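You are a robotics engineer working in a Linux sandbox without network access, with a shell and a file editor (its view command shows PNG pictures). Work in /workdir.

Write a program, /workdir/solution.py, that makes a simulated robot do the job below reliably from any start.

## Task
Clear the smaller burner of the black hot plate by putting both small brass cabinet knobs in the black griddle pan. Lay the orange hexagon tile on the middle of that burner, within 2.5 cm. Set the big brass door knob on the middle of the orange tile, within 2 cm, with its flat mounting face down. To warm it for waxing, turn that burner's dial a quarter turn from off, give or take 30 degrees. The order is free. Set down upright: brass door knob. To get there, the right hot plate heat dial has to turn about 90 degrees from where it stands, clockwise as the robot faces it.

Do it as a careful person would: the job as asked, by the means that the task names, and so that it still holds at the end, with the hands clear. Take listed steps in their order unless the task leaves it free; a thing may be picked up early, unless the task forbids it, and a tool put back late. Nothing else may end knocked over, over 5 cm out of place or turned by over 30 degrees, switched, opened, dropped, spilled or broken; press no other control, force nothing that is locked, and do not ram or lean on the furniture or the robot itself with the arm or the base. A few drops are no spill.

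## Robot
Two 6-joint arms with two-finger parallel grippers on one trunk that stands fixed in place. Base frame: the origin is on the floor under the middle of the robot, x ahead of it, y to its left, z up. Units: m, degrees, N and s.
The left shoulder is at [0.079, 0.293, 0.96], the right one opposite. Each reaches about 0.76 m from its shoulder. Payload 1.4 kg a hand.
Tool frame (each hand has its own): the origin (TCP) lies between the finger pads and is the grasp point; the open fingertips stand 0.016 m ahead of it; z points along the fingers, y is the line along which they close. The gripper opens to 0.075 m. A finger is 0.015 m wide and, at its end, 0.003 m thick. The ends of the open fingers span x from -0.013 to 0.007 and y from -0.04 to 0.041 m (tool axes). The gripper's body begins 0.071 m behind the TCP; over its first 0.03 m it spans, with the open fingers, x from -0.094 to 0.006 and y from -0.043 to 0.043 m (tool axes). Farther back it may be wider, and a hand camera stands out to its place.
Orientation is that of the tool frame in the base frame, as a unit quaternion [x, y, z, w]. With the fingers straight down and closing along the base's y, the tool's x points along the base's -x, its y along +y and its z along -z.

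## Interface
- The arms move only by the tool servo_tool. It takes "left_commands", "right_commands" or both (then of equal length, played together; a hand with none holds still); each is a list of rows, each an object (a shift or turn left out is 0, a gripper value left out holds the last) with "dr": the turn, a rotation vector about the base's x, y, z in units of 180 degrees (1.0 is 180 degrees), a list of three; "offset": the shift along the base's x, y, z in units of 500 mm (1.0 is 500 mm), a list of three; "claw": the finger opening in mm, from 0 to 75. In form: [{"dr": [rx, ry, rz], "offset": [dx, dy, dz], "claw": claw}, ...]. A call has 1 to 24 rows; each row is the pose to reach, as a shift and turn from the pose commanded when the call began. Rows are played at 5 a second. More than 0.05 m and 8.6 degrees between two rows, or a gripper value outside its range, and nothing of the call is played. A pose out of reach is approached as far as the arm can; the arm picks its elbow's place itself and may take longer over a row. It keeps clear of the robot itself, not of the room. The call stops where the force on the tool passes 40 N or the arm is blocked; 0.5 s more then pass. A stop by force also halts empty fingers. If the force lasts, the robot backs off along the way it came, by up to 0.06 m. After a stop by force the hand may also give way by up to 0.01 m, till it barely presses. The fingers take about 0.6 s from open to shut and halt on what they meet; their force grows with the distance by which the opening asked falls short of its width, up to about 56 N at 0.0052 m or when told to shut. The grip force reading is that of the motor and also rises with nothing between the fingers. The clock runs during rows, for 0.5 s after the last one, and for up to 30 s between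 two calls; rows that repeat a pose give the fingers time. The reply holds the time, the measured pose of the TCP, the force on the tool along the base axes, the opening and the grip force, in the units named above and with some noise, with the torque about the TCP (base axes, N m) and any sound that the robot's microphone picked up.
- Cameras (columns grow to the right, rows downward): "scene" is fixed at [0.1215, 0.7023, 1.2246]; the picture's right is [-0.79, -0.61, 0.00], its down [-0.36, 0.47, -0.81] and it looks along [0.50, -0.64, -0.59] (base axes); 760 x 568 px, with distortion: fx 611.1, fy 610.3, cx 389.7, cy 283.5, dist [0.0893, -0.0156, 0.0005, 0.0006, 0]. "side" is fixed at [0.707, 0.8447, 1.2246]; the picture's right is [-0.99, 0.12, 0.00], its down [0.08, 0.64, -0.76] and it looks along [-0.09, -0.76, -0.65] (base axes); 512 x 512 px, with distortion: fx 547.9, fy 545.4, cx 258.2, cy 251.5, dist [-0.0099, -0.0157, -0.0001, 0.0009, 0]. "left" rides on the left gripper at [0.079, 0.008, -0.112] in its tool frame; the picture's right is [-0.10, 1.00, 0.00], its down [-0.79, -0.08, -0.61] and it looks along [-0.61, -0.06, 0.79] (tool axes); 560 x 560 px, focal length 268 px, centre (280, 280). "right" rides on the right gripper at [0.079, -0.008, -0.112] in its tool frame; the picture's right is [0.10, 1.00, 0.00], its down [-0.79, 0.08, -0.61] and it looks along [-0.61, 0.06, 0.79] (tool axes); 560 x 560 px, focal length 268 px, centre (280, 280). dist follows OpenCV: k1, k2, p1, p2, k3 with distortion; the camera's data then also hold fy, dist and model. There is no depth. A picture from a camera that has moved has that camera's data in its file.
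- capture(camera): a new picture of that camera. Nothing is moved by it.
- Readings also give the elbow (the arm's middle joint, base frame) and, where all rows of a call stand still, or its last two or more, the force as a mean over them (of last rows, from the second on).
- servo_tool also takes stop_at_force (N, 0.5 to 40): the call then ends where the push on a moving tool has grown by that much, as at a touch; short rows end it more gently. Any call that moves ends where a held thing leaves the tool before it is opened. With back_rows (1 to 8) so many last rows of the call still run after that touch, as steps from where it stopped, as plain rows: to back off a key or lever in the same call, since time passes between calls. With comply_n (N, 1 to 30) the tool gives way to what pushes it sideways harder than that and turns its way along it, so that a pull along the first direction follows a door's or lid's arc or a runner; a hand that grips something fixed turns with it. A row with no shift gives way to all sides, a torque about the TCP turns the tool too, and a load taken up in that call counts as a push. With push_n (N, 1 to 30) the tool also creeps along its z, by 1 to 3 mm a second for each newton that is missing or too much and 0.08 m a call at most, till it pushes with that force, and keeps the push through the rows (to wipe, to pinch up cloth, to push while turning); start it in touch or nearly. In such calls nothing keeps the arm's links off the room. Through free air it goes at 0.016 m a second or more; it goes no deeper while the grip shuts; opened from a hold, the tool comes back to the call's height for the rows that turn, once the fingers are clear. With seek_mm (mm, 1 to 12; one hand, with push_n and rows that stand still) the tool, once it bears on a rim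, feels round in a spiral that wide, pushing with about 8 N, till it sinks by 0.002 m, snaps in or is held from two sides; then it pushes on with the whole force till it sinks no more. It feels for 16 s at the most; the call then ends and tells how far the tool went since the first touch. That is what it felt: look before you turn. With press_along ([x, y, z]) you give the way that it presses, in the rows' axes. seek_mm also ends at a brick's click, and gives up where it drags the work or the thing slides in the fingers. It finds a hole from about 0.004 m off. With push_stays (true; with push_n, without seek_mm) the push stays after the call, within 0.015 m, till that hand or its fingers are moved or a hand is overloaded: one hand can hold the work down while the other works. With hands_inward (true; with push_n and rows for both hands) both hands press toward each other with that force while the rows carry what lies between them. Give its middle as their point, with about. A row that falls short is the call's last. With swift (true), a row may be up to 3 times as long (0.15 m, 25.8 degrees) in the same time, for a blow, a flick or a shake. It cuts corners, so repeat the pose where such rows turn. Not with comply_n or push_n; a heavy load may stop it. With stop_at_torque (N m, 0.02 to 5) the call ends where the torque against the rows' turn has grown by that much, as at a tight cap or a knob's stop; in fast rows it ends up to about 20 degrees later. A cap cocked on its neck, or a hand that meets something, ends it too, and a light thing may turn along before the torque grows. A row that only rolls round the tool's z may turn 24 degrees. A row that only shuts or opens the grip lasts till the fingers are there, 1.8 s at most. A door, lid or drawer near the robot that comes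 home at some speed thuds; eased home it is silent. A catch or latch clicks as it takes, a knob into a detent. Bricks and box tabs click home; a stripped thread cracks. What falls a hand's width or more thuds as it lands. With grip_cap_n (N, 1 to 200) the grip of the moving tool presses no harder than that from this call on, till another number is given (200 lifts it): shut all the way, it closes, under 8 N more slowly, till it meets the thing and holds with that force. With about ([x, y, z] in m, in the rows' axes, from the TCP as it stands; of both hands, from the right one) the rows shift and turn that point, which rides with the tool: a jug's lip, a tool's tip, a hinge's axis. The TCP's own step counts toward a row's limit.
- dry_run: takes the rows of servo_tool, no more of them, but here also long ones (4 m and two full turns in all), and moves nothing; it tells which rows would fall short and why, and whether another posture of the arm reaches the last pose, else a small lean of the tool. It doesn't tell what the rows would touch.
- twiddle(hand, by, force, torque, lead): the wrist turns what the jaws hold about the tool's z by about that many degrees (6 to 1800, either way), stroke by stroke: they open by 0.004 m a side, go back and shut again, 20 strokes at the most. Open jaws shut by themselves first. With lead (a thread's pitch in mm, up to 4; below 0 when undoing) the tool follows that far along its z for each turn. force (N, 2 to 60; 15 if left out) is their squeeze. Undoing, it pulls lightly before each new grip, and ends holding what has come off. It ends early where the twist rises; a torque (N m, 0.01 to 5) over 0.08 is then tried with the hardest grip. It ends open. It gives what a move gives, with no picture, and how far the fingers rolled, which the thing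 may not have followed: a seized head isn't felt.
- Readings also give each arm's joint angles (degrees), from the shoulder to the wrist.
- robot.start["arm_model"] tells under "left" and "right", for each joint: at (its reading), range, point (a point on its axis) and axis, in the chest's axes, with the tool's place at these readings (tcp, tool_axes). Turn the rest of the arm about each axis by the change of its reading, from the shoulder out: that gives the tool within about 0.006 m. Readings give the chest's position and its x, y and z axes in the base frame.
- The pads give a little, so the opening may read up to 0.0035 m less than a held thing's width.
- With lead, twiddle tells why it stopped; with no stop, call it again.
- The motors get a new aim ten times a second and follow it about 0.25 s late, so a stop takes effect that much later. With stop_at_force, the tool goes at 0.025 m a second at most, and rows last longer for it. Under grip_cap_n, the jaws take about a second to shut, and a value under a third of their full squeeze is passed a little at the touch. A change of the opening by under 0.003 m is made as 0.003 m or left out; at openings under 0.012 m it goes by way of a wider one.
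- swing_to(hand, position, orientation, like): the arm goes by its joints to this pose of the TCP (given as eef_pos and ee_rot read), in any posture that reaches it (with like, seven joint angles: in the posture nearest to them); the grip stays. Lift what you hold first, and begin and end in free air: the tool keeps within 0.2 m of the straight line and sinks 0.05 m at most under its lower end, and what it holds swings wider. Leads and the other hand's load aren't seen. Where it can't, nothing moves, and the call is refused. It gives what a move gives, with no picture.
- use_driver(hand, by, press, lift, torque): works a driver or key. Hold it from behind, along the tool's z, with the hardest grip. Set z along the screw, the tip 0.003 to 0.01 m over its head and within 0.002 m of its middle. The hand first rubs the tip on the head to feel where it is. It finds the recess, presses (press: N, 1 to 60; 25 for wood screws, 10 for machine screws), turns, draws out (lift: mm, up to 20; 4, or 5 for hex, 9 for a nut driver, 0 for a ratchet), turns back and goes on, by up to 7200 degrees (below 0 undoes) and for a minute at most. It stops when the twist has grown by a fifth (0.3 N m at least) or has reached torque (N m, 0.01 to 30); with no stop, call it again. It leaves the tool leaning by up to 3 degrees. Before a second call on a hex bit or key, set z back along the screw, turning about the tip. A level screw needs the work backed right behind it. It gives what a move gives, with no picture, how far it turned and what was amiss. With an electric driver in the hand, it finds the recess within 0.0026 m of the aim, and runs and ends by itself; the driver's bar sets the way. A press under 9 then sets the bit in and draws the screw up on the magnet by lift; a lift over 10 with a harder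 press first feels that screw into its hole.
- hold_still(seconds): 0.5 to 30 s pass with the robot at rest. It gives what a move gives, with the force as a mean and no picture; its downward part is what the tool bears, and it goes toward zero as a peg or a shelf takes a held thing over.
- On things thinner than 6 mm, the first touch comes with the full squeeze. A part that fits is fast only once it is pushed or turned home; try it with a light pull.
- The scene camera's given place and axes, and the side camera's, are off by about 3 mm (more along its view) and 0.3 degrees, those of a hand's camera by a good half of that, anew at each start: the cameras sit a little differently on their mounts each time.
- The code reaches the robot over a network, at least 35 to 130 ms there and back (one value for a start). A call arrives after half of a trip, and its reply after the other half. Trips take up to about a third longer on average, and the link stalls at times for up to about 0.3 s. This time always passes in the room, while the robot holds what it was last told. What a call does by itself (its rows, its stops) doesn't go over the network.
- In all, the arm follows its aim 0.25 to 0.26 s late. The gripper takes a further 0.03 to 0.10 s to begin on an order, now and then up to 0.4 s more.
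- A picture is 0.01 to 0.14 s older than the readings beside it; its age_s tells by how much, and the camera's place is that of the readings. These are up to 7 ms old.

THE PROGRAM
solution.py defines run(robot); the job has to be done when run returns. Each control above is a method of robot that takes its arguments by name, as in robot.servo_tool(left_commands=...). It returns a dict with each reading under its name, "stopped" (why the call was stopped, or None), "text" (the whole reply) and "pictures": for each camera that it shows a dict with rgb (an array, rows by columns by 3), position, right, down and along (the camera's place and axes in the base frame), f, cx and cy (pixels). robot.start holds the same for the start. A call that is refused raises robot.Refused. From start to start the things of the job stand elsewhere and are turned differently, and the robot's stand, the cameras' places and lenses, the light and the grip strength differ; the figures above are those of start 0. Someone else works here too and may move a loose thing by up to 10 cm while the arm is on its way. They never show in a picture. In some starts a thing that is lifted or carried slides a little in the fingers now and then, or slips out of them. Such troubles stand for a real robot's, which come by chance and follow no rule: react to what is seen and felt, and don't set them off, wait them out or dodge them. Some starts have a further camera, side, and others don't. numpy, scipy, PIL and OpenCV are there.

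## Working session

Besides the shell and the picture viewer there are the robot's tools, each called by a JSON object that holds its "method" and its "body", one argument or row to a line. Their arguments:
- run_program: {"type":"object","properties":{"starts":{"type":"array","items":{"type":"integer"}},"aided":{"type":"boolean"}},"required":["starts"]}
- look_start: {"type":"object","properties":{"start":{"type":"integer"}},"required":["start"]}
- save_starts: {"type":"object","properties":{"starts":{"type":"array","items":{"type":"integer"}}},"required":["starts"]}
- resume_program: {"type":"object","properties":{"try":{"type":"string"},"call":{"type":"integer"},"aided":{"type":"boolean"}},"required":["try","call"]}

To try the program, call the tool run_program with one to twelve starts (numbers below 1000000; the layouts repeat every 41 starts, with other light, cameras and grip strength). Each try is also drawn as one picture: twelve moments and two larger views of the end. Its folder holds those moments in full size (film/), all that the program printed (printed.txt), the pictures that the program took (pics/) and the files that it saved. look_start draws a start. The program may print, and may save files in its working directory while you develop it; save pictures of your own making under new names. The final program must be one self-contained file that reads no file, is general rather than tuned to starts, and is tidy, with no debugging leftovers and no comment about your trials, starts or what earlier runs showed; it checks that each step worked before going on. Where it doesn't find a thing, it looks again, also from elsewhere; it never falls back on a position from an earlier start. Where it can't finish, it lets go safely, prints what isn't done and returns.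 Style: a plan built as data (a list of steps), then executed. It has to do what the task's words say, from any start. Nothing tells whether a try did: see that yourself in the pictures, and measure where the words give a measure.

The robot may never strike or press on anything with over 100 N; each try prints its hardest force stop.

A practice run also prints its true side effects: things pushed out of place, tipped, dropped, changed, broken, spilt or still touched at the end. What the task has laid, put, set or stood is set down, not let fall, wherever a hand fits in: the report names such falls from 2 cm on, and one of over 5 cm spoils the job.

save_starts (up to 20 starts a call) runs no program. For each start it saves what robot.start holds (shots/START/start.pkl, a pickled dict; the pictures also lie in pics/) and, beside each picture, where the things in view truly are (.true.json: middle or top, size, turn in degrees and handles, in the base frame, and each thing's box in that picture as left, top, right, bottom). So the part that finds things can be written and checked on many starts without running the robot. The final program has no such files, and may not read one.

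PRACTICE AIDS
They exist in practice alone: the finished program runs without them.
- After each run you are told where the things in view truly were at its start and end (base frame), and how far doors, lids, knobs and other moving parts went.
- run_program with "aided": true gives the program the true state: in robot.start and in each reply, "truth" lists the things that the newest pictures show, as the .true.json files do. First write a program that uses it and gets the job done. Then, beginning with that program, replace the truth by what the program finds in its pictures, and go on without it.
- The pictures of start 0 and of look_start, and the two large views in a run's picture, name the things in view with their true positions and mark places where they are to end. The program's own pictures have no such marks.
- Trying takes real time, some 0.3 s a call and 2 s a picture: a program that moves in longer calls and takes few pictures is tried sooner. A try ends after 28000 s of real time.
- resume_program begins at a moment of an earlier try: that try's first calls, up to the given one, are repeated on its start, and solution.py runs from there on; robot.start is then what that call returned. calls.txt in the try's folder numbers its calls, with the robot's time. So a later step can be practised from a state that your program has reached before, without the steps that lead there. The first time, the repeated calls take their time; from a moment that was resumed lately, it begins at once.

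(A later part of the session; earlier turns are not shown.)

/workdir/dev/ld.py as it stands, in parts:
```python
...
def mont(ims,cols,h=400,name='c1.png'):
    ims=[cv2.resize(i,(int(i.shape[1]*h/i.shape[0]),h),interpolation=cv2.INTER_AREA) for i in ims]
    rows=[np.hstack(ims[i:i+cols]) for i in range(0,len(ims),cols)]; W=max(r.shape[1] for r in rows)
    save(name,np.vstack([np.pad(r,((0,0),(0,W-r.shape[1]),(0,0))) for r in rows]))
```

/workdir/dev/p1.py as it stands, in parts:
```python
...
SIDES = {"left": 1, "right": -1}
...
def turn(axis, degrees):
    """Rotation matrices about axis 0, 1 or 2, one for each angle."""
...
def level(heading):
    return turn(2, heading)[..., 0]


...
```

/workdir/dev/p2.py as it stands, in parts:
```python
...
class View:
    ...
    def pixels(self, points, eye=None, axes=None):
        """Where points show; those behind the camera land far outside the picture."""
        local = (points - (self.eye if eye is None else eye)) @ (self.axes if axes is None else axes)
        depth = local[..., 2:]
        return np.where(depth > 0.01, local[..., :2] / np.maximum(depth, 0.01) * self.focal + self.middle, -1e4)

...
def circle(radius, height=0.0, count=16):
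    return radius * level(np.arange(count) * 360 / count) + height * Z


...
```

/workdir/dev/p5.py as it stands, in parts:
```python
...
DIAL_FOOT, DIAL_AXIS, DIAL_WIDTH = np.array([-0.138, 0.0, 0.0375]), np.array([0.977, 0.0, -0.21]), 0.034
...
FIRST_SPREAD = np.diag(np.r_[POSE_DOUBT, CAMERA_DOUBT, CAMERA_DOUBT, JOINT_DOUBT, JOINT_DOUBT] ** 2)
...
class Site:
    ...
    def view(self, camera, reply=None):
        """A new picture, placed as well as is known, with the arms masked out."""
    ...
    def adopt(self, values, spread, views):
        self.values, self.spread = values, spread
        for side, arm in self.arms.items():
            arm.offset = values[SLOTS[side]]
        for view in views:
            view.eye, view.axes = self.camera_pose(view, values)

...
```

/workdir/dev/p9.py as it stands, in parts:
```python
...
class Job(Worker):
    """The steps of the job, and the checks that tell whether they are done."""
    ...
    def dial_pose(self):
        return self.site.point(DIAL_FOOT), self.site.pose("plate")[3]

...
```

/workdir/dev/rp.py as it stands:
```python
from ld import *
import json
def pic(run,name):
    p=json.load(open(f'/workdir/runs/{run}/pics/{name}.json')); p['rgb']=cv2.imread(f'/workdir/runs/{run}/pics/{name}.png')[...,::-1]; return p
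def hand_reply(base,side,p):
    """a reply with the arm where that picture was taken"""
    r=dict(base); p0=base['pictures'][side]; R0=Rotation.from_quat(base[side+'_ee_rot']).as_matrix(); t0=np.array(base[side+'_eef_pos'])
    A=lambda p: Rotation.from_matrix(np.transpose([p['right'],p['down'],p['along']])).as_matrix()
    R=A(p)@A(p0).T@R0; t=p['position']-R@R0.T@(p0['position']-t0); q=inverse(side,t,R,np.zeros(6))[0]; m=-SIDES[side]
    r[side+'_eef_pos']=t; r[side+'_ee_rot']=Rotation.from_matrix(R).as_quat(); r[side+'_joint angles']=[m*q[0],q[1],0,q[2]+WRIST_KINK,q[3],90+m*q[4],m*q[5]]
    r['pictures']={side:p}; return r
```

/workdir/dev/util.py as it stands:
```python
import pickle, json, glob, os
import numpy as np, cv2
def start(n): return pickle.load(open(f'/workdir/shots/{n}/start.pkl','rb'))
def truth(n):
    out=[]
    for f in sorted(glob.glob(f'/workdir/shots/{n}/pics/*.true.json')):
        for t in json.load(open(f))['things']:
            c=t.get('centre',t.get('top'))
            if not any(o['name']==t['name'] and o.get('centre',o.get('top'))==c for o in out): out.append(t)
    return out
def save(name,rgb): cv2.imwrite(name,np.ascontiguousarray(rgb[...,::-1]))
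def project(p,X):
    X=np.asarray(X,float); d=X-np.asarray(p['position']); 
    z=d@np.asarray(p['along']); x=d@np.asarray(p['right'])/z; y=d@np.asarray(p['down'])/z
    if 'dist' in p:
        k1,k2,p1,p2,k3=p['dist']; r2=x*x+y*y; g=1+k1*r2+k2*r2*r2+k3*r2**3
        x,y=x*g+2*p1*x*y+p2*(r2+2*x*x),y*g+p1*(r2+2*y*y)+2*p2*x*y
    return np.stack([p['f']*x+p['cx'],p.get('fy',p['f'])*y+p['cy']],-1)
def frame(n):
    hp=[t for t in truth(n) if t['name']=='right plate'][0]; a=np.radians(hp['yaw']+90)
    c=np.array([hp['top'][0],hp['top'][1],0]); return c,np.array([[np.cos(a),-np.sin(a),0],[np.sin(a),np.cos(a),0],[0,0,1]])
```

{"method": "run_program", "body": {
  "starts": [3,12,28],
  "aided": true
}}

```text
start 3: the program ran to its end; ended at 486 s after 250 calls; force stops 0; side effects: none; picture: runs/020_start3/film.png
truly, at the start (base frame, m): cabinet knob middle [0.59, 0.13, 0.527], turned 180.0 degrees; griddle pan middle [0.686, 0.317, 0.537], turned -30.0 degrees; cabinet knob middle [0.65, 0.15, 0.527], turned 180.0 degrees; hexagon floor tile middle [0.5, -0.12, 0.493], turned 180.0 degrees; right plate top [0.64, 0.115, 0.515], turned -90.0 degrees; brass door knob middle [0.599, -0.178, 0.472], turned -8.0 degrees; right hot plate heat dial middle [0.499, 0.115, 0.479], turned to 210.0 degrees (shut 210.0, open 0.0); soda cup middle [0.53, -0.375, 0.815], turned 180.0 degrees; left hot plate heat dial middle [0.499, 0.365, 0.479], turned to 210.0 degrees (shut 210.0, open 0.0); hot plate middle [0.635, 0.24, 0.477], turned -90.0 degrees; finish nail box middle [0.5, -0.12, 0.465], turned 180.0 degrees; takeout box middle [0.7, -0.41, 0.77], turned -90.0 degrees; microwave door middle [0.448, -0.514, 0.591], turned to 0.0 degrees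 (shut 0.0, open 100.0)
truly, at the end (base frame, m): cabinet knob middle [0.626, 0.317, 0.532], turned -156.0 degrees; griddle pan middle [0.685, 0.316, 0.537], turned -30.0 degrees; cabinet knob middle [0.579, 0.355, 0.532], turned -151.0 degrees; hexagon floor tile middle [0.636, 0.109, 0.518], turned -118.0 degrees; right plate top [0.639, 0.114, 0.515], turned -90.0 degrees; brass door knob middle [0.635, 0.11, 0.554], turned 39.0 degrees; right hot plate heat dial middle [0.497, 0.115, 0.479], turned to 0.0 degrees (shut 210.0, open 0.0); soda cup middle [0.53, -0.375, 0.815], turned 180.0 degrees; microwave door middle [0.448, -0.514, 0.591], turned to 0.0 degrees (shut 0.0, open 100.0)
truly, parts that move: right hot plate heat dial turns from 210 (shut) to 0 (open) degrees: 210 at the start, 0 to 210 on the way, 0 at the end; left hot plate heat dial turns from 210 (shut) to 0 (open) degrees: 210 at the start, 210 to 210 on the way, 210 at the end; microwave door turns from 0 (shut) to 100 (open) degrees: 0 at the start, 0 to 0 on the way, 0 at the end
F [-0.6, 0.0, 2.5]
      [194] TEXT heard: click [43.0, 109.1, 0.0, 69.1, -47.8, 142.5, -20.7] [0.4741, 0.1073, 0.4935]
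   [195] grip (0.05,) 0.05 err [-0.6 -2.8  1. ] F [-1.1, 1.1, 4.5]
   [197] dial [15.5 41.9] 210.0
   [201] observe ['left', 'scene', 'side'] tile e[-1.1 -1.1 -0.2] door e[-1.1 -1.6 -0.7] firs e[ 1.7 -1.1 -0. ] seco e[ 0.9 -1.3 -0. ]
Next: the dial a quarter turn from off
   [202] travel left c1.2 h19 p24 i118 err [0.6 0.5 1.1]
   [205] dial [26.8 60. ] 210.0
   [206] settle [-0.8 -0.1  0.5] sag [-0.1 -0.2 -0.1  0.3 -0.3  0.1]
   [208] grip (0,) 0.0323 err [ 1.7 -2.4  1. ] F [-2.4, 0.1, 4.8]
   [210] grip (0.05,) 0.05 err [-1.2 -3.8  2.3] F [-0.2, -0.4, 0.6]
   [212] dial [22.4 46.9] 210.0
   [216] observe ['left', 'scene', 'side'] tile e[-2.1 -0.2 -0.3] door e[-1.1 -1.7 -0.8] firs e[-0.4  0.3 -0. ] seco e[ 0.8 -1.4 -0. ]
Next: the dial a quarter turn from off
   [217] travel left c0.9 h19 p23 i132 err [-0.6  2.2  1. ]
   [220] dial [24.4 54.6] 210.0
   [221] settle [0.1 0.3 0.4] sag [-0.1 -0.1 -0.2  0.3 -0.3  0.1]
   [223] grip (0,) 0.032 err [-0.3 -2.8 -0.5] F [-1.7, 0.7, 3.5]
      [224] TEXT stopped in row 10 (left hand): the held thing left the tool; the commanded pose is now the measured one [42.8, 110.8, 0.0, 68.4, -47.0, 143.3, -17.3] [0.4662, 0.1161, 0.4821]
Trouble: the left arm was stopped: stopped in row 10 (left hand): the held thing left the tool; the commanded pose is now the measured one
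   [225] grip (0.0338,) 0.0337 err [0.6 0.7 0.9] F [0.1, -0.4, 0.8]
   [228] travel left c0.0 h-11 p70 i312 err [-0.4  1.   1.1]
   [229] update 0.63 True [ 1.7  1.6 -2.   3.   2.7 -3.6]
   [231] observe ['left', 'scene', 'side'] tile e[-2.1 -0.3 -0.4] door e[-1.1  0.2 -0.9] firs e[ 0.   0.7 -0. ] seco e[ 0.8  1.  -0. ]
Next: the dial a quarter turn from off
   [232] travel left c0.7 h19 p23 i132 err [-1.   1.1 -2.2]
   [235] dial [34.  72.7] 210.0
   [236] settle [-0.2  0.7  1. ] sag [-0.1 -0.4  0.   0.3 -0.5 -1.9]
   [238] grip (0,) 0.0321 err [2.9 1.1 0.5] F [-2.1, 0.7, 3.9]
   [240] grip (0.05,) 0.0496 err [-1.6 -1.5  0.7] F [0.8, -0.8, -0.6]
   [242] dial [25.5 46.5] 210.0
   [246] observe ['left', 'scene', 'side'] tile e[-0.9 -1.4 -0.4] door e[-1.4 -2.9 -0.9] firs e[-0.7 -0.5 -0. ] seco e[ 0.5 -2.1 -0. ]
   [248] travel left c0.1 h10 p90 i12 err [0.8 0.7 2.3]
   [250] observe ['scene', 'side'] tile e[-0.9 -1.4 -0.4] door e[-1.4 -0.9 -0.9] firs e[-0.7 -0.5 -0. ] seco e[ 0.  -0.1 -0. ]
Not done: the dial a quarter turn from off
cpu 74

start 12: the program ran to its end; ended at 572 s after 292 calls; force stops 0; side effects: none; picture: runs/020_start12/film.png
truly, at the start (base frame, m): cabinet knob middle [0.54, 0.18, 0.527], turned -180.0 degrees; griddle pan middle [0.636, 0.367, 0.537], turned -30.0 degrees; cabinet knob middle [0.6, 0.2, 0.527], turned -180.0 degrees; hexagon floor tile middle [0.45, -0.07, 0.493], turned 180.0 degrees; right plate top [0.59, 0.165, 0.515], turned -90.0 degrees; brass door knob middle [0.565, -0.063, 0.472], turned 58.0 degrees; right hot plate heat dial middle [0.449, 0.165, 0.479], turned to 210.0 degrees (shut 210.0, open 0.0); soda cup middle [0.48, -0.325, 0.815], turned 180.0 degrees; finish nail box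 middle [0.45, -0.07, 0.465], turned 180.0 degrees; left hot plate heat dial middle [0.449, 0.415, 0.479], turned to 210.0 degrees (shut 210.0, open 0.0); hot plate middle [0.585, 0.29, 0.477], turned -90.0 degrees; takeout box middle [0.65, -0.36, 0.77], turned -90.0 degrees; microwave door middle [0.398, -0.464, 0.591], turned to 0.0 degrees (shut 0.0, open 100.0)
truly, at the end (base frame, m): cabinet knob middle [0.569, 0.369, 0.532], turned -150.0 degrees; griddle pan middle [0.635, 0.367, 0.537], turned -30.0 degrees; cabinet knob middle [0.595, 0.431, 0.532], turned -146.0 degrees; hexagon floor tile middle [0.592, 0.166, 0.518], turned -171.0 degrees; right plate top [0.589, 0.165, 0.515], turned -90.0 degrees; brass door knob middle [0.594, 0.168, 0.554], turned 101.0 degrees; right hot plate heat dial middle [0.448, 0.165, 0.479], turned to 123.5 degrees (shut 210.0, open 0.0); soda cup middle [0.48, -0.325, 0.815], turned 180.0 degrees; takeout box middle [0.52, -0.54, 0.76], turned -90.0 degrees; microwave door middle [0.398, -0.464, 0.591], turned to 0.0 degrees (shut 0.0, open 100.0); takeout box middle [0.65, -0.36, 0.77], turned -90.0 degrees
truly, parts that move: right hot plate heat dial turns from 210 (shut) to 0 (open) degrees: 210 at the start, 113.5 to 210 on the way, 123.5 at the end; left hot plate heat dial turns from 210 (shut) to 0 (open) degrees: 210 at the start, 210 to 210 on the way, 210 at the end; microwave door turns from 0 (shut) to 100 (open) degrees: 0 at the start, 0 to 0 on the way, 0 at the end
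[-0.6  0.2  1. ] sag [-0.4 -0.5  0.2  0.5 -0.1 -0.3]
   [233] grip (0,) 0.0185 err [-0.4 -2.5  0.3] F [-0.8, -0.8, 2.3]
Trouble: the fingers did not get hold of the dial
   [234] grip (0.0385,) 0.0385 err [-0.7 -2.4  0. ] F [-0.8, 0.0, 1.4]
   [237] travel left c0.0 h-7 p70 i312 err [-0.5  0.3  0.3]
   [238] update 0.66 True [ 0.5  0.8 -2.   2.2  1.1 -0.3]
   [240] observe ['left', 'scene', 'side'] tile e[ 1.  -1.1  0.6] door e[ 0.5 -0.1  0.1] firs e[ 1.4  0.2 -0. ] seco e[ 1.1  0.3 -0. ]
Next: the dial a quarter turn from off
   [241] travel left c2.3 h34 p25 i108 err [-2.1  1.4 -2.4]
   [244] dial [-2.4 88.4] 0.0
   [247] settle [-0.4  0.3 -0.7] sag [-0.2 -0.5  0.3  0.2  0.2 -0.2]
   [249] grip (0,) 0.0311 err [ 2.3 -3.3  1.6] F [-0.5, -0.8, -0.3]
      [250] TEXT heard: click [44.6, 109.3, 0.0, 68.5, -23.0, 153.3, -13.6] [0.4231, 0.1569, 0.486]
   [251] grip (0.05,) 0.05 err [-5.  -9.4  7.2] F [-0.1, 0.5, 0.0]
   [253] dial [127.7  37.8] 96.5
   [257] observe ['left', 'scene', 'side'] tile e[ 0.5 -1.5  0.8] door e[-1.5  2.   0.3] firs e[-0.4 -1.3 -0. ] seco e[ 0.2 -0.7 -0. ]
Next: the dial a quarter turn from off
   [258] travel left c1.2 h1 p33 i202 err [0.3 1.3 1.7]
   [261] dial [97.9 88.5] 96.5
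   [263] settle [0.6 0.2 0.8] sag [-0.5 -0.4 -0.   0.9 -0.5 -0.8]
   [265] grip (0,) 0.0318 err [ 0.4 -0.3 -1.6] F [0.5, -1.2, -0.3]
      [266] TEXT heard: click [29.6, 102.5, 0.0, 101.4, -76.2, 115.3, 15.9] [0.4279, 0.1602, 0.4805]
   [267] grip (0.05,) 0.0496 err [ 0.3 -0.4 -3. ] F [0.4, -1.6, -0.3]
   [269] dial [61.2 72.8] 57.8
   [273] observe ['left', 'scene', 'side'] tile e[ 0.6 -1.6  0.8] door e[-0.9 -0.1  0.3] firs e[-0.3 -1.3 -0. ] seco e[ 0.3 -0.7 -0. ]
Next: the dial a quarter turn from off
   [274] travel left c0.7 h17 p25 i174 err [ 1.6 -0.9  1.1]
   [277] dial [61. 61.] 57.8
   [278] settle [-0.1 -0.2  1.4] sag [-0.4 -0.4  0.2  0.7 -0.3 -0.5]
   [280] grip (0,) 0.0307 err [-1.4  2.6 -3. ] F [-0.5, 0.0, 2.0]
      [281] TEXT heard: click [42.1, 109.1, 0.0, 85.6, -63.7, 141.6, -19.8] [0.4228, 0.1608, 0.4812]
   [282] grip (0.05,) 0.0496 err [-2.8  2.7 -0.3] F [0.0, -0.5, 0.6]
   [284] dial [88.1 73.8] 86.5
   [288] observe ['left', 'scene', 'side'] tile e[ 0.5 -1.6  0.8] door e[-1.   0.4  0.3] firs e[ 0.  -0.8 -0. ] seco e[ 0.2 -0.7 -0. ]
   [290] travel left c0.1 h10 p90 i12 err [-1.5  2.8  2.4]
   [292] observe ['scene', 'side'] tile e[ 0.5 -1.6  0.8] door e[-1.   1.4  0.3] firs e[-1.  -0.3 -0. ] seco e[-0.3 -0.2 -0. ]
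The job is done.
cpu 87

start 28: the program ran to its end; ended at 270 s after 140 calls; force stops 0; side effects: none; picture: runs/020_start28/film.png
truly, at the start (base frame, m): cabinet knob middle [0.438, -0.396, 0.527], turned 135.0 degrees; griddle pan middle [0.638, -0.331, 0.537], turned -75.0 degrees; cabinet knob middle [0.495, -0.424, 0.527], turned 135.0 degrees; hexagon floor tile middle [0.198, -0.509, 0.493], turned 135.0 degrees; right plate top [0.463, -0.442, 0.515], turned -135.0 degrees; brass door knob middle [0.252, -0.655, 0.472], turned 119.0 degrees; right hot plate heat dial middle [0.363, -0.342, 0.479], turned to 210.0 degrees (shut 210.0, open 0.0); hot plate middle [0.548, -0.35, 0.477], turned -135.0 degrees; finish nail box middle [0.198, -0.509, 0.465], turned 135.0 degrees; left hot plate heat dial middle [0.54, -0.165, 0.479], turned to 210.0 degrees (shut 210.0, open 0.0)
truly, at the end (base frame, m): cabinet knob middle [0.593, -0.279, 0.532], turned 152.0 degrees; griddle pan middle [0.638, -0.331, 0.537], turned -75.0 degrees; cabinet knob middle [0.651, -0.257, 0.532], turned 156.0 degrees; hexagon floor tile middle [0.47, -0.443, 0.518], turned -172.0 degrees; right plate top [0.463, -0.442, 0.515], turned -135.0 degrees; brass door knob middle [0.471, -0.44, 0.554], turned 161.0 degrees; right hot plate heat dial middle [0.363, -0.342, 0.479], turned to 119.9 degrees (shut 210.0, open 0.0); soda cup middle [0.039, -0.711, 0.815], turned 135.0 degrees
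truly, parts that move: right hot plate heat dial turns from 210 (shut) to 0 (open) degrees: 210 at the start, 119.9 to 210 on the way, 119.9 at the end; left hot plate heat dial turns from 210 (shut) to 0 (open) degrees: 210 at the start, 210 to 210 on the way, 210 at the end; microwave door turns from 0 (shut) to 100 (open) degrees: 0 at the start, 0 to 0 on the way, 0 at the end
[-0.1  0.3 -0. ] seco e[-0.4  0.6 -0. ]
Next: the door knob upright on the tile's middle
   [88] travel right c0.0 h-61 p56 i0 err [ 2.5 -3.9  2.7]
   [89] aim door knob e[-0.7  0.  -0.3] shift [-4.6 -1.5 -1.1] off [-1.1  0.1  0.9 -1.7 -1.4  3.7]
   [91] aim door knob e[-0.7  0.1 -0.3] shift [-4.9 -2.6 -0.7] off [-1.1  0.3  0.8 -1.9 -1.5  3.9]
   [92] settle [0.  0.5 0. ] sag [ 0.1 -0.1  0.   0.   0.2 -0.1]
   [93] grip (0,) 0.0613 err [-1.   0.9 -0.5] F [-2.8, 5.5, 11.7]
   [94] took door knob [ 1.4  0.  15. ] w 0.0613 err [-0.5  1.4 -0.4]
   [95] travel right c0.0 h-19 p56 i0 err [-1.3  0.1 -2.1]
      [96] TRUE brass door knob [0.468, -0.441, 0.582] 161.0 1
   [96] held [ 1.4  0.  15. ] -> [ 3.4 -0.  10.5] turn [-0.  0.  0.] before e[ 4.6  1.6 -3.2] after e[ 0.8 -0.2 -0.6] w 0.0613
   [97] settle [-0.2  0.2 -1.3] sag [ 0.1 -0.1 -0.1 -0.2  0.1  0.1]
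   [99] grip (0.075,) 0.0751 err [-0.   0.9 -1.1] F [-2.6, 0.5, 3.4]
      [102] TRUE brass door knob [0.471, -0.44, 0.554] 161.0 0
   [104] observe ['right', 'scene', 'side'] tile e[-1.   1.2  0.3] door e[ 0.   0.1 -0.2] firs e[ 0.6  0.2 -0. ] seco e[-0.4  0.5 -0. ]
Next: the dial a quarter turn from off
   [105] travel right c4.2 h-47 p19 i59 err [ 1.4  1.  -2.5]
   [108] dial [-1.6 79.5] 0.0
   [111] settle [0.3 0.3 0.5] sag [-0.  -0.5  0.6 -0.3  0.1 -0.2]
   [113] grip (0,) 0.0327 err [-2.8 -2.8  1.5] F [0.8, -0.6, -1.0]
   [115] grip (0.05,) 0.0505 err [-4.5 -2.5  1.8] F [0.4, 1.2, 1.5]
   [117] update 0.30 False [-1.4  0.1  0.7 -2.9 -0.6  3.7]
   [117] dial [44.8 70.8] 44.4
   [121] observe ['right', 'scene', 'side'] tile e[-0.6  1.1  1.1] door e[-0.6 -1.7  0.6] firs e[ 0.3  0.1 -0. ] seco e[-0.8  0.4 -0. ]
Next: the dial a quarter turn from off
   [122] travel right c0.2 h-47 p19 i58 err [3.4 2.4 0.6]
   [125] dial [45.5 74.7] 44.4
   [126] settle [ 0.4  0.5 -1. ] sag [-0.2 -0.3  0.5 -0.  -0.4 -0. ]
   [128] grip (0,) 0.0335 err [-2.2 -1.8 -0.9] F [-0.9, 1.8, 1.0]
      [129] TEXT heard: click [21.6, 113.5, 0.0, 101.8, -79.5, 151.2, 20.3] [0.35, -0.3339, 0.4713]
   [130] grip (0.05,) 0.0505 err [-3.6 -1.6 -2.1] F [0.7, 1.8, -0.5]
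   [132] dial [89.1 70.4] 90.1
   [136] observe ['right', 'scene', 'side'] tile e[-0.4  1.1  1.5] door e[-0.4 -0.4  1. ] firs e[-0.2  0.1 -0. ] seco e[-0.9  0.7 -0. ]
   [138] travel right c0.1 h-10 p90 i12 err [-4.2  1.6 -2.2]
   [140] observe ['scene', 'side'] tile e[-0.4  1.1  1.5] door e[-1.2  0.3  1. ] firs e[-0.2  0.1 -0. ] seco e[-0.6  1.1 -0. ]
The job is done.
cpu 43
```

```bash
cd /workdir/runs && grep -n "Next: the dial" 020_start3/printed.txt | head -1; awk '/Next: the dial/{f=1} f' 020_start3/printed.txt | cut -c1-170 | head -36; echo; awk '/Next: the dial/{f=1} f' 020_start12/printed.txt | cut -c1-170| head -8; grep -c Trouble 020*/printed.txt; grep -h "Next\|Trouble" 020_start3/printed.txt | uniq -c;  grep -h "Next\|Trouble" 020_start12/printed.txt | uniq -c
```

```text
113:Next: the dial a quarter turn from off
Next: the dial a quarter turn from off
   [157] travel left c1.6 h27 p25 i106 err [-0.4 -1.4 -0. ]
   [160] dial [-2.2 87.7] 0.0
   [161] settle [-0.1  0.3  0.5] sag [-0.1 -0.3  0.1  0.1 -0.1  0. ]
   [163] grip (0,) 0.0313 err [ 0.1 -0.5 -0.6] F [-2.4, -0.2, 4.9]
      [164] TEXT heard: click [45.5, 114.8, 0.0, 51.3, -24.2, 152.7, -24.2] [0.4711, 0.1041, 0.4955]
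   [165] grip (0.05,) 0.05 err [-2.2 -1.6  2.7] F [-3.0, 1.2, 5.3]
   [167] dial [-26.8  32.3] 95.4
   [171] observe ['left', 'scene', 'side'] tile e[-0.9 -0.9  0.3] door e[-0.9 -0.4 -0.2] firs e[ 2.  -1.8 -0. ] seco e[ 1.7 -3.  -0. ]
Next: the dial a quarter turn from off
   [172] travel left c4.7 h17 p25 i133 err [-0.3  0.6  0.5]
   [175] dial [99.9 82.3] 95.4
   [176] settle [-1.1 -0.1 -0.5] sag [-0.1 -0.1 -0.   0.1 -0.3 -0. ]
   [178] grip (0,) 0.0332 err [ 0.9 -2.   0.5] F [-0.7, -0.2, 2.6]
      [179] TEXT heard: click [43.6, 109.8, 0.0, 67.8, -46.8, 144.0, -22.2] [0.4726, 0.107, 0.4945]
   [180] grip (0.05,) 0.0502 err [-0.8 -3.2  2.2] F [-2.4, 0.8, 5.8]
   [182] dial [-22.1  71.5] 151.8
   [186] observe ['left', 'scene', 'side'] tile e[-0.9 -1.   0.1] door e[-0.9 -2.  -0.4] firs e[ 1.4 -0.9 -0. ] seco e[ 0.6 -1.6 -0. ]
Next: the dial a quarter turn from off
   [187] travel left c4.7 h17 p26 i133 err [-0.6  1.5  0.2]
   [190] dial [-28.4  64.2] 151.8
   [191] settle [-0.3 -0.1  0.9] sag [-0.1 -0.2 -0.2  0.3 -0.4  0. ]
   [193] grip (0,) 0.032 err [ 1.8 -2.4  0.7] F [-0.6, 0.0, 2.5]
      [194] TEXT heard: click [43.0, 109.1, 0.0, 69.1, -47.8, 142.5, -20.7] [0.4741, 0.1073, 0.4935]
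   [195] grip (0.05,) 0.05 err [-0.6 -2.8  1. ] F [-1.1, 1.1, 4.5]
   [197] dial [15.5 41.9] 210.0
   [201] observe ['left', 'scene', 'side'] tile e[-1.1 -1.1 -0.2] door e[-1.1 -1.6 -0.7] firs e[ 1.7 -1.1 -0. ] seco e[ 0.9 -1.3 -0. ]
Next: the dial a quarter turn from off
   [202] travel left c1.2 h19 p24 i118 err [0.6 0.5 1.1]
   [205] dial [26.8 60. ] 210.0
   [206] settle [-0.8 -0.1  0.5] sag [-0.1 -0.2 -0.1  0.3 -0.3  0.1]
   [208] grip (0,) 0.0323 err [ 1.7 -2.4  1. ] F [-2.4, 0.1, 4.8]
   [210] grip (0.05,) 0.05 err [-1.2 -3.8  2.3] F [-0.2, -0.4, 0.6]
   [212] dial [22.4 46.9] 210.0
   [216] observe ['left', 'scene', 'side'] tile e[-2.1 -0.2 -0.3] door e[-1.1 -1.7 -0.8] firs e[-0.4  0.3 -0. ] seco e[ 0.8 -1.4 -0. ]
Next: the dial a quarter turn from off

Next: the dial a quarter turn from off
   [227] travel left c2.0 h35 p21 i122 err [-3.   0.6 -2.1]
   [230] dial [-2.8 87.7] 0.0
   [231] settle [-0.6  0.2  1. ] sag [-0.4 -0.5  0.2  0.5 -0.1 -0.3]
   [233] grip (0,) 0.0185 err [-0.4 -2.5  0.3] F [-0.8, -0.8, 2.3]
Trouble: the fingers did not get hold of the dial
   [234] grip (0.0385,) 0.0385 err [-0.7 -2.4  0. ] F [-0.8, 0.0, 1.4]
   [237] travel left c0.0 h-7 p70 i312 err [-0.5  0.3  0.3]
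020_start12/printed.txt:6
020_start28/printed.txt:0
020_start3/printed.txt:2
      1 Next: one cabinet knob in the pan
      1 Trouble: the second cabinet knob is no longer where it was
      1 Next: one cabinet knob in the pan
      1 Next: both cabinet knobs in the pan
      1 Next: the tile drawn over an edge
      1 Next: the tile on the burner
      1 Next: the tile on the burner's middle
      2 Next: the door knob upright on the tile's middle
      5 Next: the dial a quarter turn from off
      1 Trouble: the left arm was stopped: stopped in row 10 (left hand): the held thing left the tool; the commanded pose is now the measured one
      1 Next: the dial a quarter turn from off
      1 Next: one cabinet knob in the pan
      1 Trouble: the second cabinet knob is no longer where it was
      1 Next: one cabinet knob in the pan
      1 Next: both cabinet knobs in the pan
      2 Next: the tile drawn over an edge
      1 Next: the tile on the burner
      1 Trouble: the right arm came too near the robot itself
      1 Trouble while letting go: the right arm came too near the robot itself
      1 Next: the tile on the burner
      1 Trouble: the tile is no longer where it was
      1 Next: the tile on the burner
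      1 Trouble: the left arm was stopped: stopped in row 5 (left hand): the held thing left the tool; the commanded pose is now the measured one
      1 Next: the tile on the burner
      2 Next: the tile on the burner's middle
      2 Next: the door knob upright on the tile's middle
      1 Next: the dial a quarter turn from off
      1 Trouble: the fingers did not get hold of the dial
      3 Next: the dial a quarter turn from off
```

```bash
cd /workdir/dev && python - <<'E'
import subprocess,cv2,numpy as np,glob,pickle
def names(run,side,ns):
    U=pickle.load(open(f'../runs/{run}/upd.pkl','rb')); fs=sorted(glob.glob(f'../runs/{run}/pics/*_left.png')+glob.glob(f'../runs/{run}/pics/*_right.png')); print(len(U),len(fs))
    m={u['n']:f for u,f in zip(U[::-1],fs[::-1])}; return [m[n] for n in ns]
o=[]
for run,ns in (('020_start3',[160,167,175,182]),('020_start12',[230,244,253,261])):
    for n,f in zip(ns,names(run,'left',ns)):
        im=cv2.imread(f)[::-1,::-1][170:470,130:430]; im=cv2.resize((255*(im/255.)**.65).astype(np.uint8),(390,390),interpolation=cv2.INTER_CUBIC); cv2.putText(im,f'{run[4:]} {n}',(4,16),0,.55,(0,255,255),1); o.append(im)
cv2.imwrite('c1.png',np.vstack([np.hstack(o[:4]),np.hstack(o[4:])]))
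E
awk '/Next: the tile drawn/{f=1} /Next: the dial/{f=0} f' ../runs/020_start12/printed.txt | cut -c1-200 | grep -v "observe\|settle"
```

```text
50 54
52 56
Next: the tile drawn over an edge
   [62] travel left c0.1 h10 p90 i12 err [ 2.6  1.5 -0.7]
   [64] travel right c0.0 h0 p70 i56 err [-4.   1.7 -3.1]
   [65] aim tile e[0.2 0.1 1.7] shift [-0.4 -1.  -0.2] off [-1.2  0.6  0.  -0.9 -2.2 -4.1]
      [74] TRUE hexagon floor tile [0.429, -0.07, 0.493] -179.0 0
Next: the tile drawn over an edge
   [77] travel right c0.0 h0 p70 i56 err [ 1.7 -2.3  0.8]
   [78] aim tile e[-0.8 -0.5  1.7] shift [ 0. -1. -0.] off [-1.3  0.7  0.  -0.9 -2.3 -4.1]
      [85] TRUE hexagon floor tile [0.425, -0.07, 0.493] -179.0 0
Next: the tile on the burner
   [89] travel right c1.6 h0 p33 i178 err [-1.4 -0.  -0.3]
   [90] aim tile e[-0.3 -0.5  1.8] shift [ 1.2 -0.2  1. ] off [-2.   0.5  0.  -1.1 -1.5 -5.4]
      [91] TEXT right hand out of reach, approached as far as the arm can: row 7 (row 7: the arm would meet the robot's body; short by 0.006 m and 0.0 degrees) [58.5, 96.3, 0.0, 98.8, -55.5, 136.6, -4
Trouble: the right arm came too near the robot itself
   [92] grip (0.075,) 0.0751 err [ 0.2  0.  -0.1] F [-0.1, -0.4, 2.5]
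      [93] TEXT right hand out of reach, approached as far as the arm can: row 6 (row 6: the arm would meet the robot's body; short by 0.003 m and 0.0 degrees) [62.6, 91.9, 0.0, 106.5, -54.8, 138.5, -
Trouble while letting go: the right arm came too near the robot itself
   [94] travel right c0.0 h37 p70 i312 err [-0.9  3.2  3.7]
   [95] update 0.76 True [-1.2  0.7  0.5 -1.3 -1.9 -4.1]
Next: the tile on the burner
   [99] travel right c0.1 h-10 p90 i12 err [3.2 1.1 5.2]
   [101] travel left c1.8 h-30 p27 i62 err [-1.4 -1.7 -0. ]
Trouble: the tile is no longer where it was
   [103] grip (0.075,) 0.0747 err [-1.3 -0.8 -0. ] F [1.0, -0.2, 0.4]
   [104] travel left c0.0 h-7 p70 i312 err [-1.9  0.8  1.1]
   [105] update 0.64 True [ 0.2  1.2 -2.1  1.7  1.  -0.5]
Next: the tile on the burner
   [108] travel left c2.1 h-30 p27 i62 err [-0.1  1.  -0.3]
   [109] aim tile e[-0.3 -0.8  1.3] shift [-0.2 -3.5 -0.4] off [ 1.5  0.7 -2.5  2.9  0.6  1.3]
   [114] grip (0,) 0.0063 err [0.3 0.4 3.8] F [-0.9, 1.1, -2.8]
   [115] took tile [-21.2   0.   36.4] w 0.0059 err [-0.2  1.7 -0.6]
      [116] TEXT stopped in row 5 (left hand): the held thing left the tool; the commanded pose is now the measured one [48.3, 90.5, 0.0, 103.1, -77.2, 106.2, 99.8] [0.4018, -0.0758, 0.6025]
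Trouble: the left arm was stopped: stopped in row 5 (left hand): the held thing left the tool; the commanded pose is now the measured one
   [119] travel left c0.0 h-7 p70 i312 err [2.9 1.9 2.6]
      [120] TRUE hexagon floor tile [0.361, -0.096, 0.443] 159.0 0
   [120] update 0.66 True [ 0.5  0.9 -2.1  2.   1.1 -0.3]
Next: the tile on the burner
   [123] travel left c0.1 h10 p90 i12 err [ 0.4 -0.1 -0.2]
   [125] travel right c4.0 h15 p45 i243 err [0.7 0.2 4. ]
   [126] aim tile e[-2.6 -1.   0.3] shift [2.5 3.  0.9] off [-1.1  0.4 -0.5 -1.2 -2.6 -3.9]
   [137] grip (0,) 0.0063 err [0.8 0.9 1.6] F [-0.9, 0.0, 0.2]
   [138] took tile [-19.9  -0.   28.7] w 0.0063 err [0.8 0.7 1.1]
   [141] travel right c9.2 h34 p34 i1354 err [-3.6  3.8 -1.9]
      [142] TRUE hexagon floor tile [0.559, 0.144, 0.547] 179.0 36
      [142] TRUE finish nail box [0.459, -0.068, 0.465] -175.0 0
   [142] update 0.28 False [-1.4  0.8 -0.1 -0.8 -2.8 -4.2]
   [144] held [-19.9  -0.   28.7] -> [-15.6  -0.   42. ] turn [-0.  9.  0.] before e[-5.9 -9.4  7.6] after e[ 0.8  0.1 -0.1] w 0.0063
   [145] travel right c6.7 h34 p34 i964 err [-0.2  1.6 -2.3]
      [153] TRUE hexagon floor tile [0.567, 0.146, 0.518] -177.0 0
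Next: the tile on the burner's middle
   [157] travel right c0.1 h-10 p90 i12 err [ 3.3  1.9 -1.9]
   [158] travel left c0.1 h-30 p70 i146 err [-2.   0.6 -2.7]
   [159] aim tile e[ 1.2 -0.5  0.5] shift [-0.6  1.1 -0.7] off [ 0.9  1.2 -1.9  1.6  0.4 -0.6]
      [165] TRUE hexagon floor tile [0.575, 0.154, 0.518] -172.0 0
Next: the tile on the burner's middle
   [168] travel left c0.1 h-50 p70 i102 err [-3.5  1.5  0.4]
   [169] aim tile e[-0.4 -0.3  0.5] shift [ 0.1  0.5 -0.1] off [ 0.6  1.1 -1.7  1.7  0.7 -0.1]
      [176] TRUE hexagon floor tile [0.593, 0.166, 0.518] -171.0 0
Next: the door knob upright on the tile's middle
   [180] travel left c0.1 h10 p90 i12 err [2.6 2.8 2.2]
   [182] travel right c0.0 h25 p56 i0 err [ 4.  -1.2  5.7]
   [183] aim door knob e[-0.6  0.4 -0.1] shift [ 1.6 -2.2  0.3] off [-1.3  0.6 -0.4 -0.  -2.4 -4.1]
   [185] aim door knob e[-0.6  0.4 -0.1] shift [ 1.7 -3.1 -0. ] off [-1.5  0.6 -0.4  0.1 -2.5 -4.2]
   [187] grip (0,) 0.0596 err [ 0.4  0.3 -0.7] F [0.3, 0.3, 4.3]
   [188] took door knob [ 2.8 -0.  13.8] w 0.0596 err [-1. -2.  0.]
   [189] travel right c0.0 h49 p56 i0 err [ 0.8 -4.   1.8]
      [190] TRUE brass door knob [0.385, 0.071, 0.496] 82.0 0
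   [190] held [ 2.8 -0.  13.8] -> [ 3.1  0.  14.8] turn [-0. -1.  0.] before e[1.6 4.9 1.7] after e[1.9 5.2 0.7] w 0.0596
   [197] grip (0.075,) 0.0747 err [-0.1  1.7  0.7] F [-1.1, -3.8, 3.8]
      [200] TRUE brass door knob [0.384, 0.076, 0.472] 82.0 0
Next: the door knob upright on the tile's middle
   [204] travel right c0.1 h-10 p90 i12 err [4.  2.9 1.2]
   [205] travel left c0.0 h-34 p56 i0 err [-6.   1.5 -3. ]
   [206] aim door knob e[1.5 1.  0.1] shift [-0.2 -2.   1.1] off [ 1.2  1.  -2.   1.9  0.8  0.5]
   [208] aim door knob e[1.5 1.  0. ] shift [-0.5 -1.3  0.7] off [ 1.5  0.8 -2.2  2.3  1.   0.8]
   [212] grip (0,) 0.0573 err [-2.1  1.2 -1.2] F [-0.9, 0.8, 3.2]
   [213] took door knob [ 0.2 -0.  14.9] w 0.0573 err [-1.1  1.5 -0.4]
   [214] travel left c0.0 h-14 p56 i0 err [0.8 0.4 1.1]
      [215] TRUE brass door knob [0.591, 0.158, 0.574] 101.0 0
   [215] held [ 0.2 -0.  14.9] -> [ 1.7  0.  15.9] turn [-0. -4. -0.] before e[-2.9 -1.7  2.9] after e[-3.5 -1.5  1.3] w 0.0573
   [221] grip (0.075,) 0.0751 err [-2.3  1.6 -1.5] F [-3.3, 0.0, 2.9]
      [224] TRUE brass door knob [0.594, 0.168, 0.554] 101.0 0
```

View /workdir/dev/c1.png

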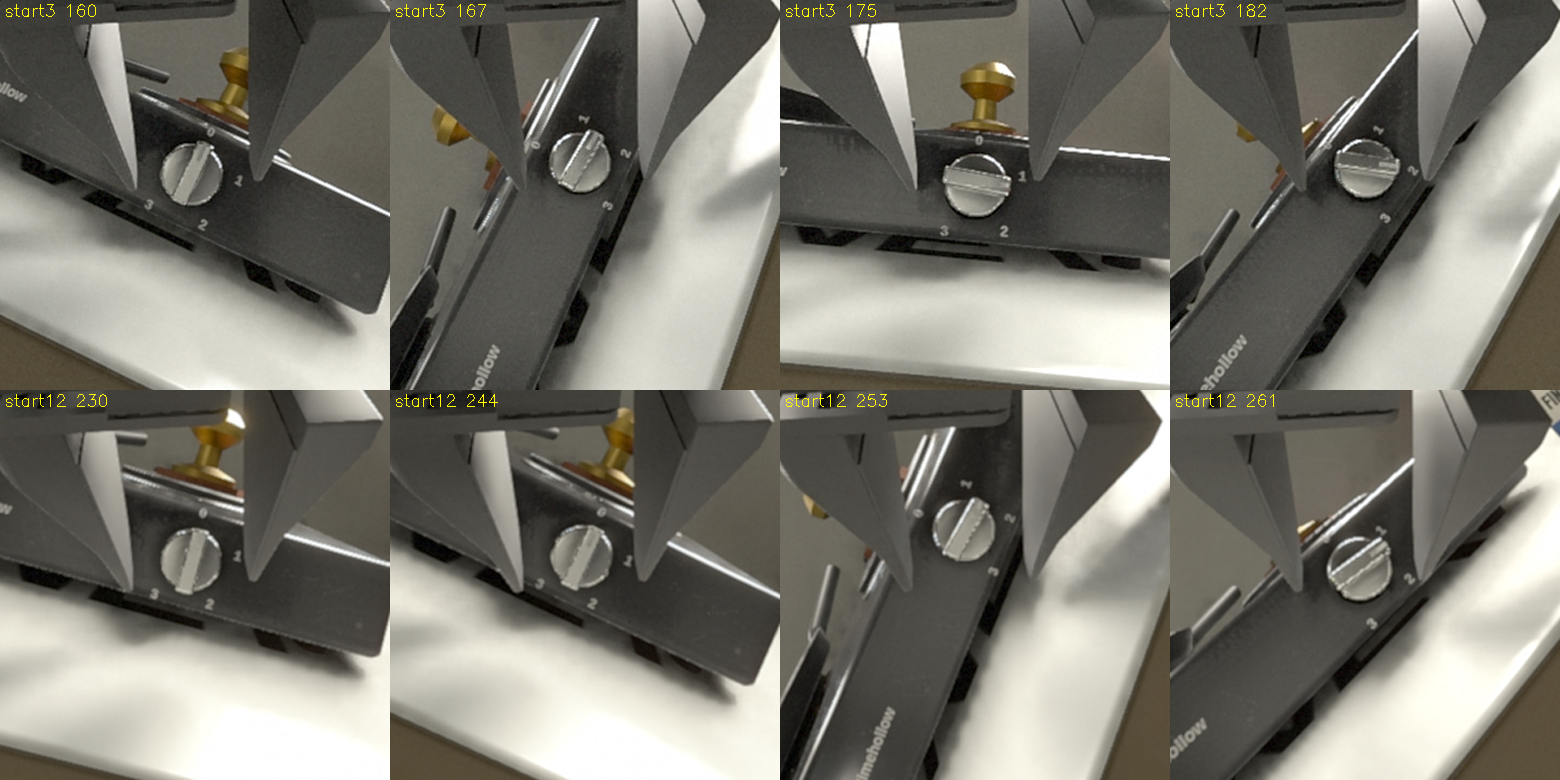

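```bash
cd /workdir/dev && python - <<'E'
from util import *
print([t for t in truth(3) if 'dial' in t['name']][0])
E
cat >> rp.py <<'E'
import pickle,re
def replay(run,want=None):
    """yields (record, job, view) for each hand update of a run"""
    run=os.path.basename(glob.glob('/workdir/runs/'+run+'*')[0]); U=pickle.load(open(f'/workdir/runs/{run}/upd.pkl','rb'))
    P={s:[(os.path.basename(f)[:-5],json.load(open(f))) for f in sorted(glob.glob(f'/workdir/runs/{run}/pics/*_{s}.json')) if 'true' not in f] for s in SIDES}
    class R: start=dict(U[0]['replies']['left'],pictures={c:pic(run,'000_'+c) for c in('scene','side','left','right') if os.path.exists(f'/workdir/runs/{run}/pics/000_{c}.png')})
    job=Job(R); at={s:0 for s in SIDES}
    for u in U:
        s=u['side']; rep=u['replies'][s]; cam=np.array(rep[s+'_eef_pos'])+Rotation.from_quat(rep[s+'_ee_rot']).apply([.079,.008*SIDES[s],-.112])
        k=next((i for i in range(at[s]+1,len(P[s])) if np.linalg.norm(P[s][i][1]['position']-cam)<.004),None)
        if k is None: continue
        at[s]=k
        if want and not want(u): continue
        for a in job.arms: a.reply=u['replies'][a.side]
        job.site.adopt(u['values'],FIRST_SPREAD.copy(),[]); yield u,job,job.site.view(s,{'pictures':{s:pic(run,P[s][k][0])}})
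def logged(run,word):
    return {int(m[1]):m[2] for m in re.finditer(r'\[(\d+)\] '+word+' (.*)',open(glob.glob('/workdir/runs/'+run+'*')[0]+'/printed.txt').read())}
E
cat > d1.py <<'E'
from rp import *
ims=[]
for run in ('020_start3','020_start12','020_start28'):
    L=logged(run,'dial')
    for u,job,v in replay(run,lambda u:u['n'] in L):
        foot,h=job.dial_pose(); axis,right=turn(2,h)@DIAL_AXIS,level(h-90); a,b=np.meshgrid(np.linspace(-.035,.035,141),np.linspace(.035,-.035,141))
        px=v.pixels(foot-.004*axis+a[...,None]*right+b[...,None]*np.cross(right,axis)); im=cv2.remap((255*(v.rgb/255)**.6).astype(np.uint8),px.astype(np.float32),None,cv2.INTER_LINEAR)
        im=cv2.resize(im,(212,212)); cv2.circle(im,(106,106),48,(0,255,0),1); cv2.putText(im,'%d %s'%(u['n'],L[u['n']].split(']')[1]),(2,14),0,.45,(255,255,0),1); ims.append(im)
mont(ims,7,212)
E
OMP_NUM_THREADS=1 python d1.py
```

```text
{'name': 'right hot plate heat dial', 'centre': [0.499, 0.115, 0.479], 'handles': [[0.5, 0.115, 0.478]], 'moves': 'turns', 'axis': [-0.98, 0.0, 0.21], 'pivot': [0.509, 0.115, 0.476], 'now': 210.0, 'shut_open': [210.0, 0.0], 'box': [240, 206, 260, 230]}
```

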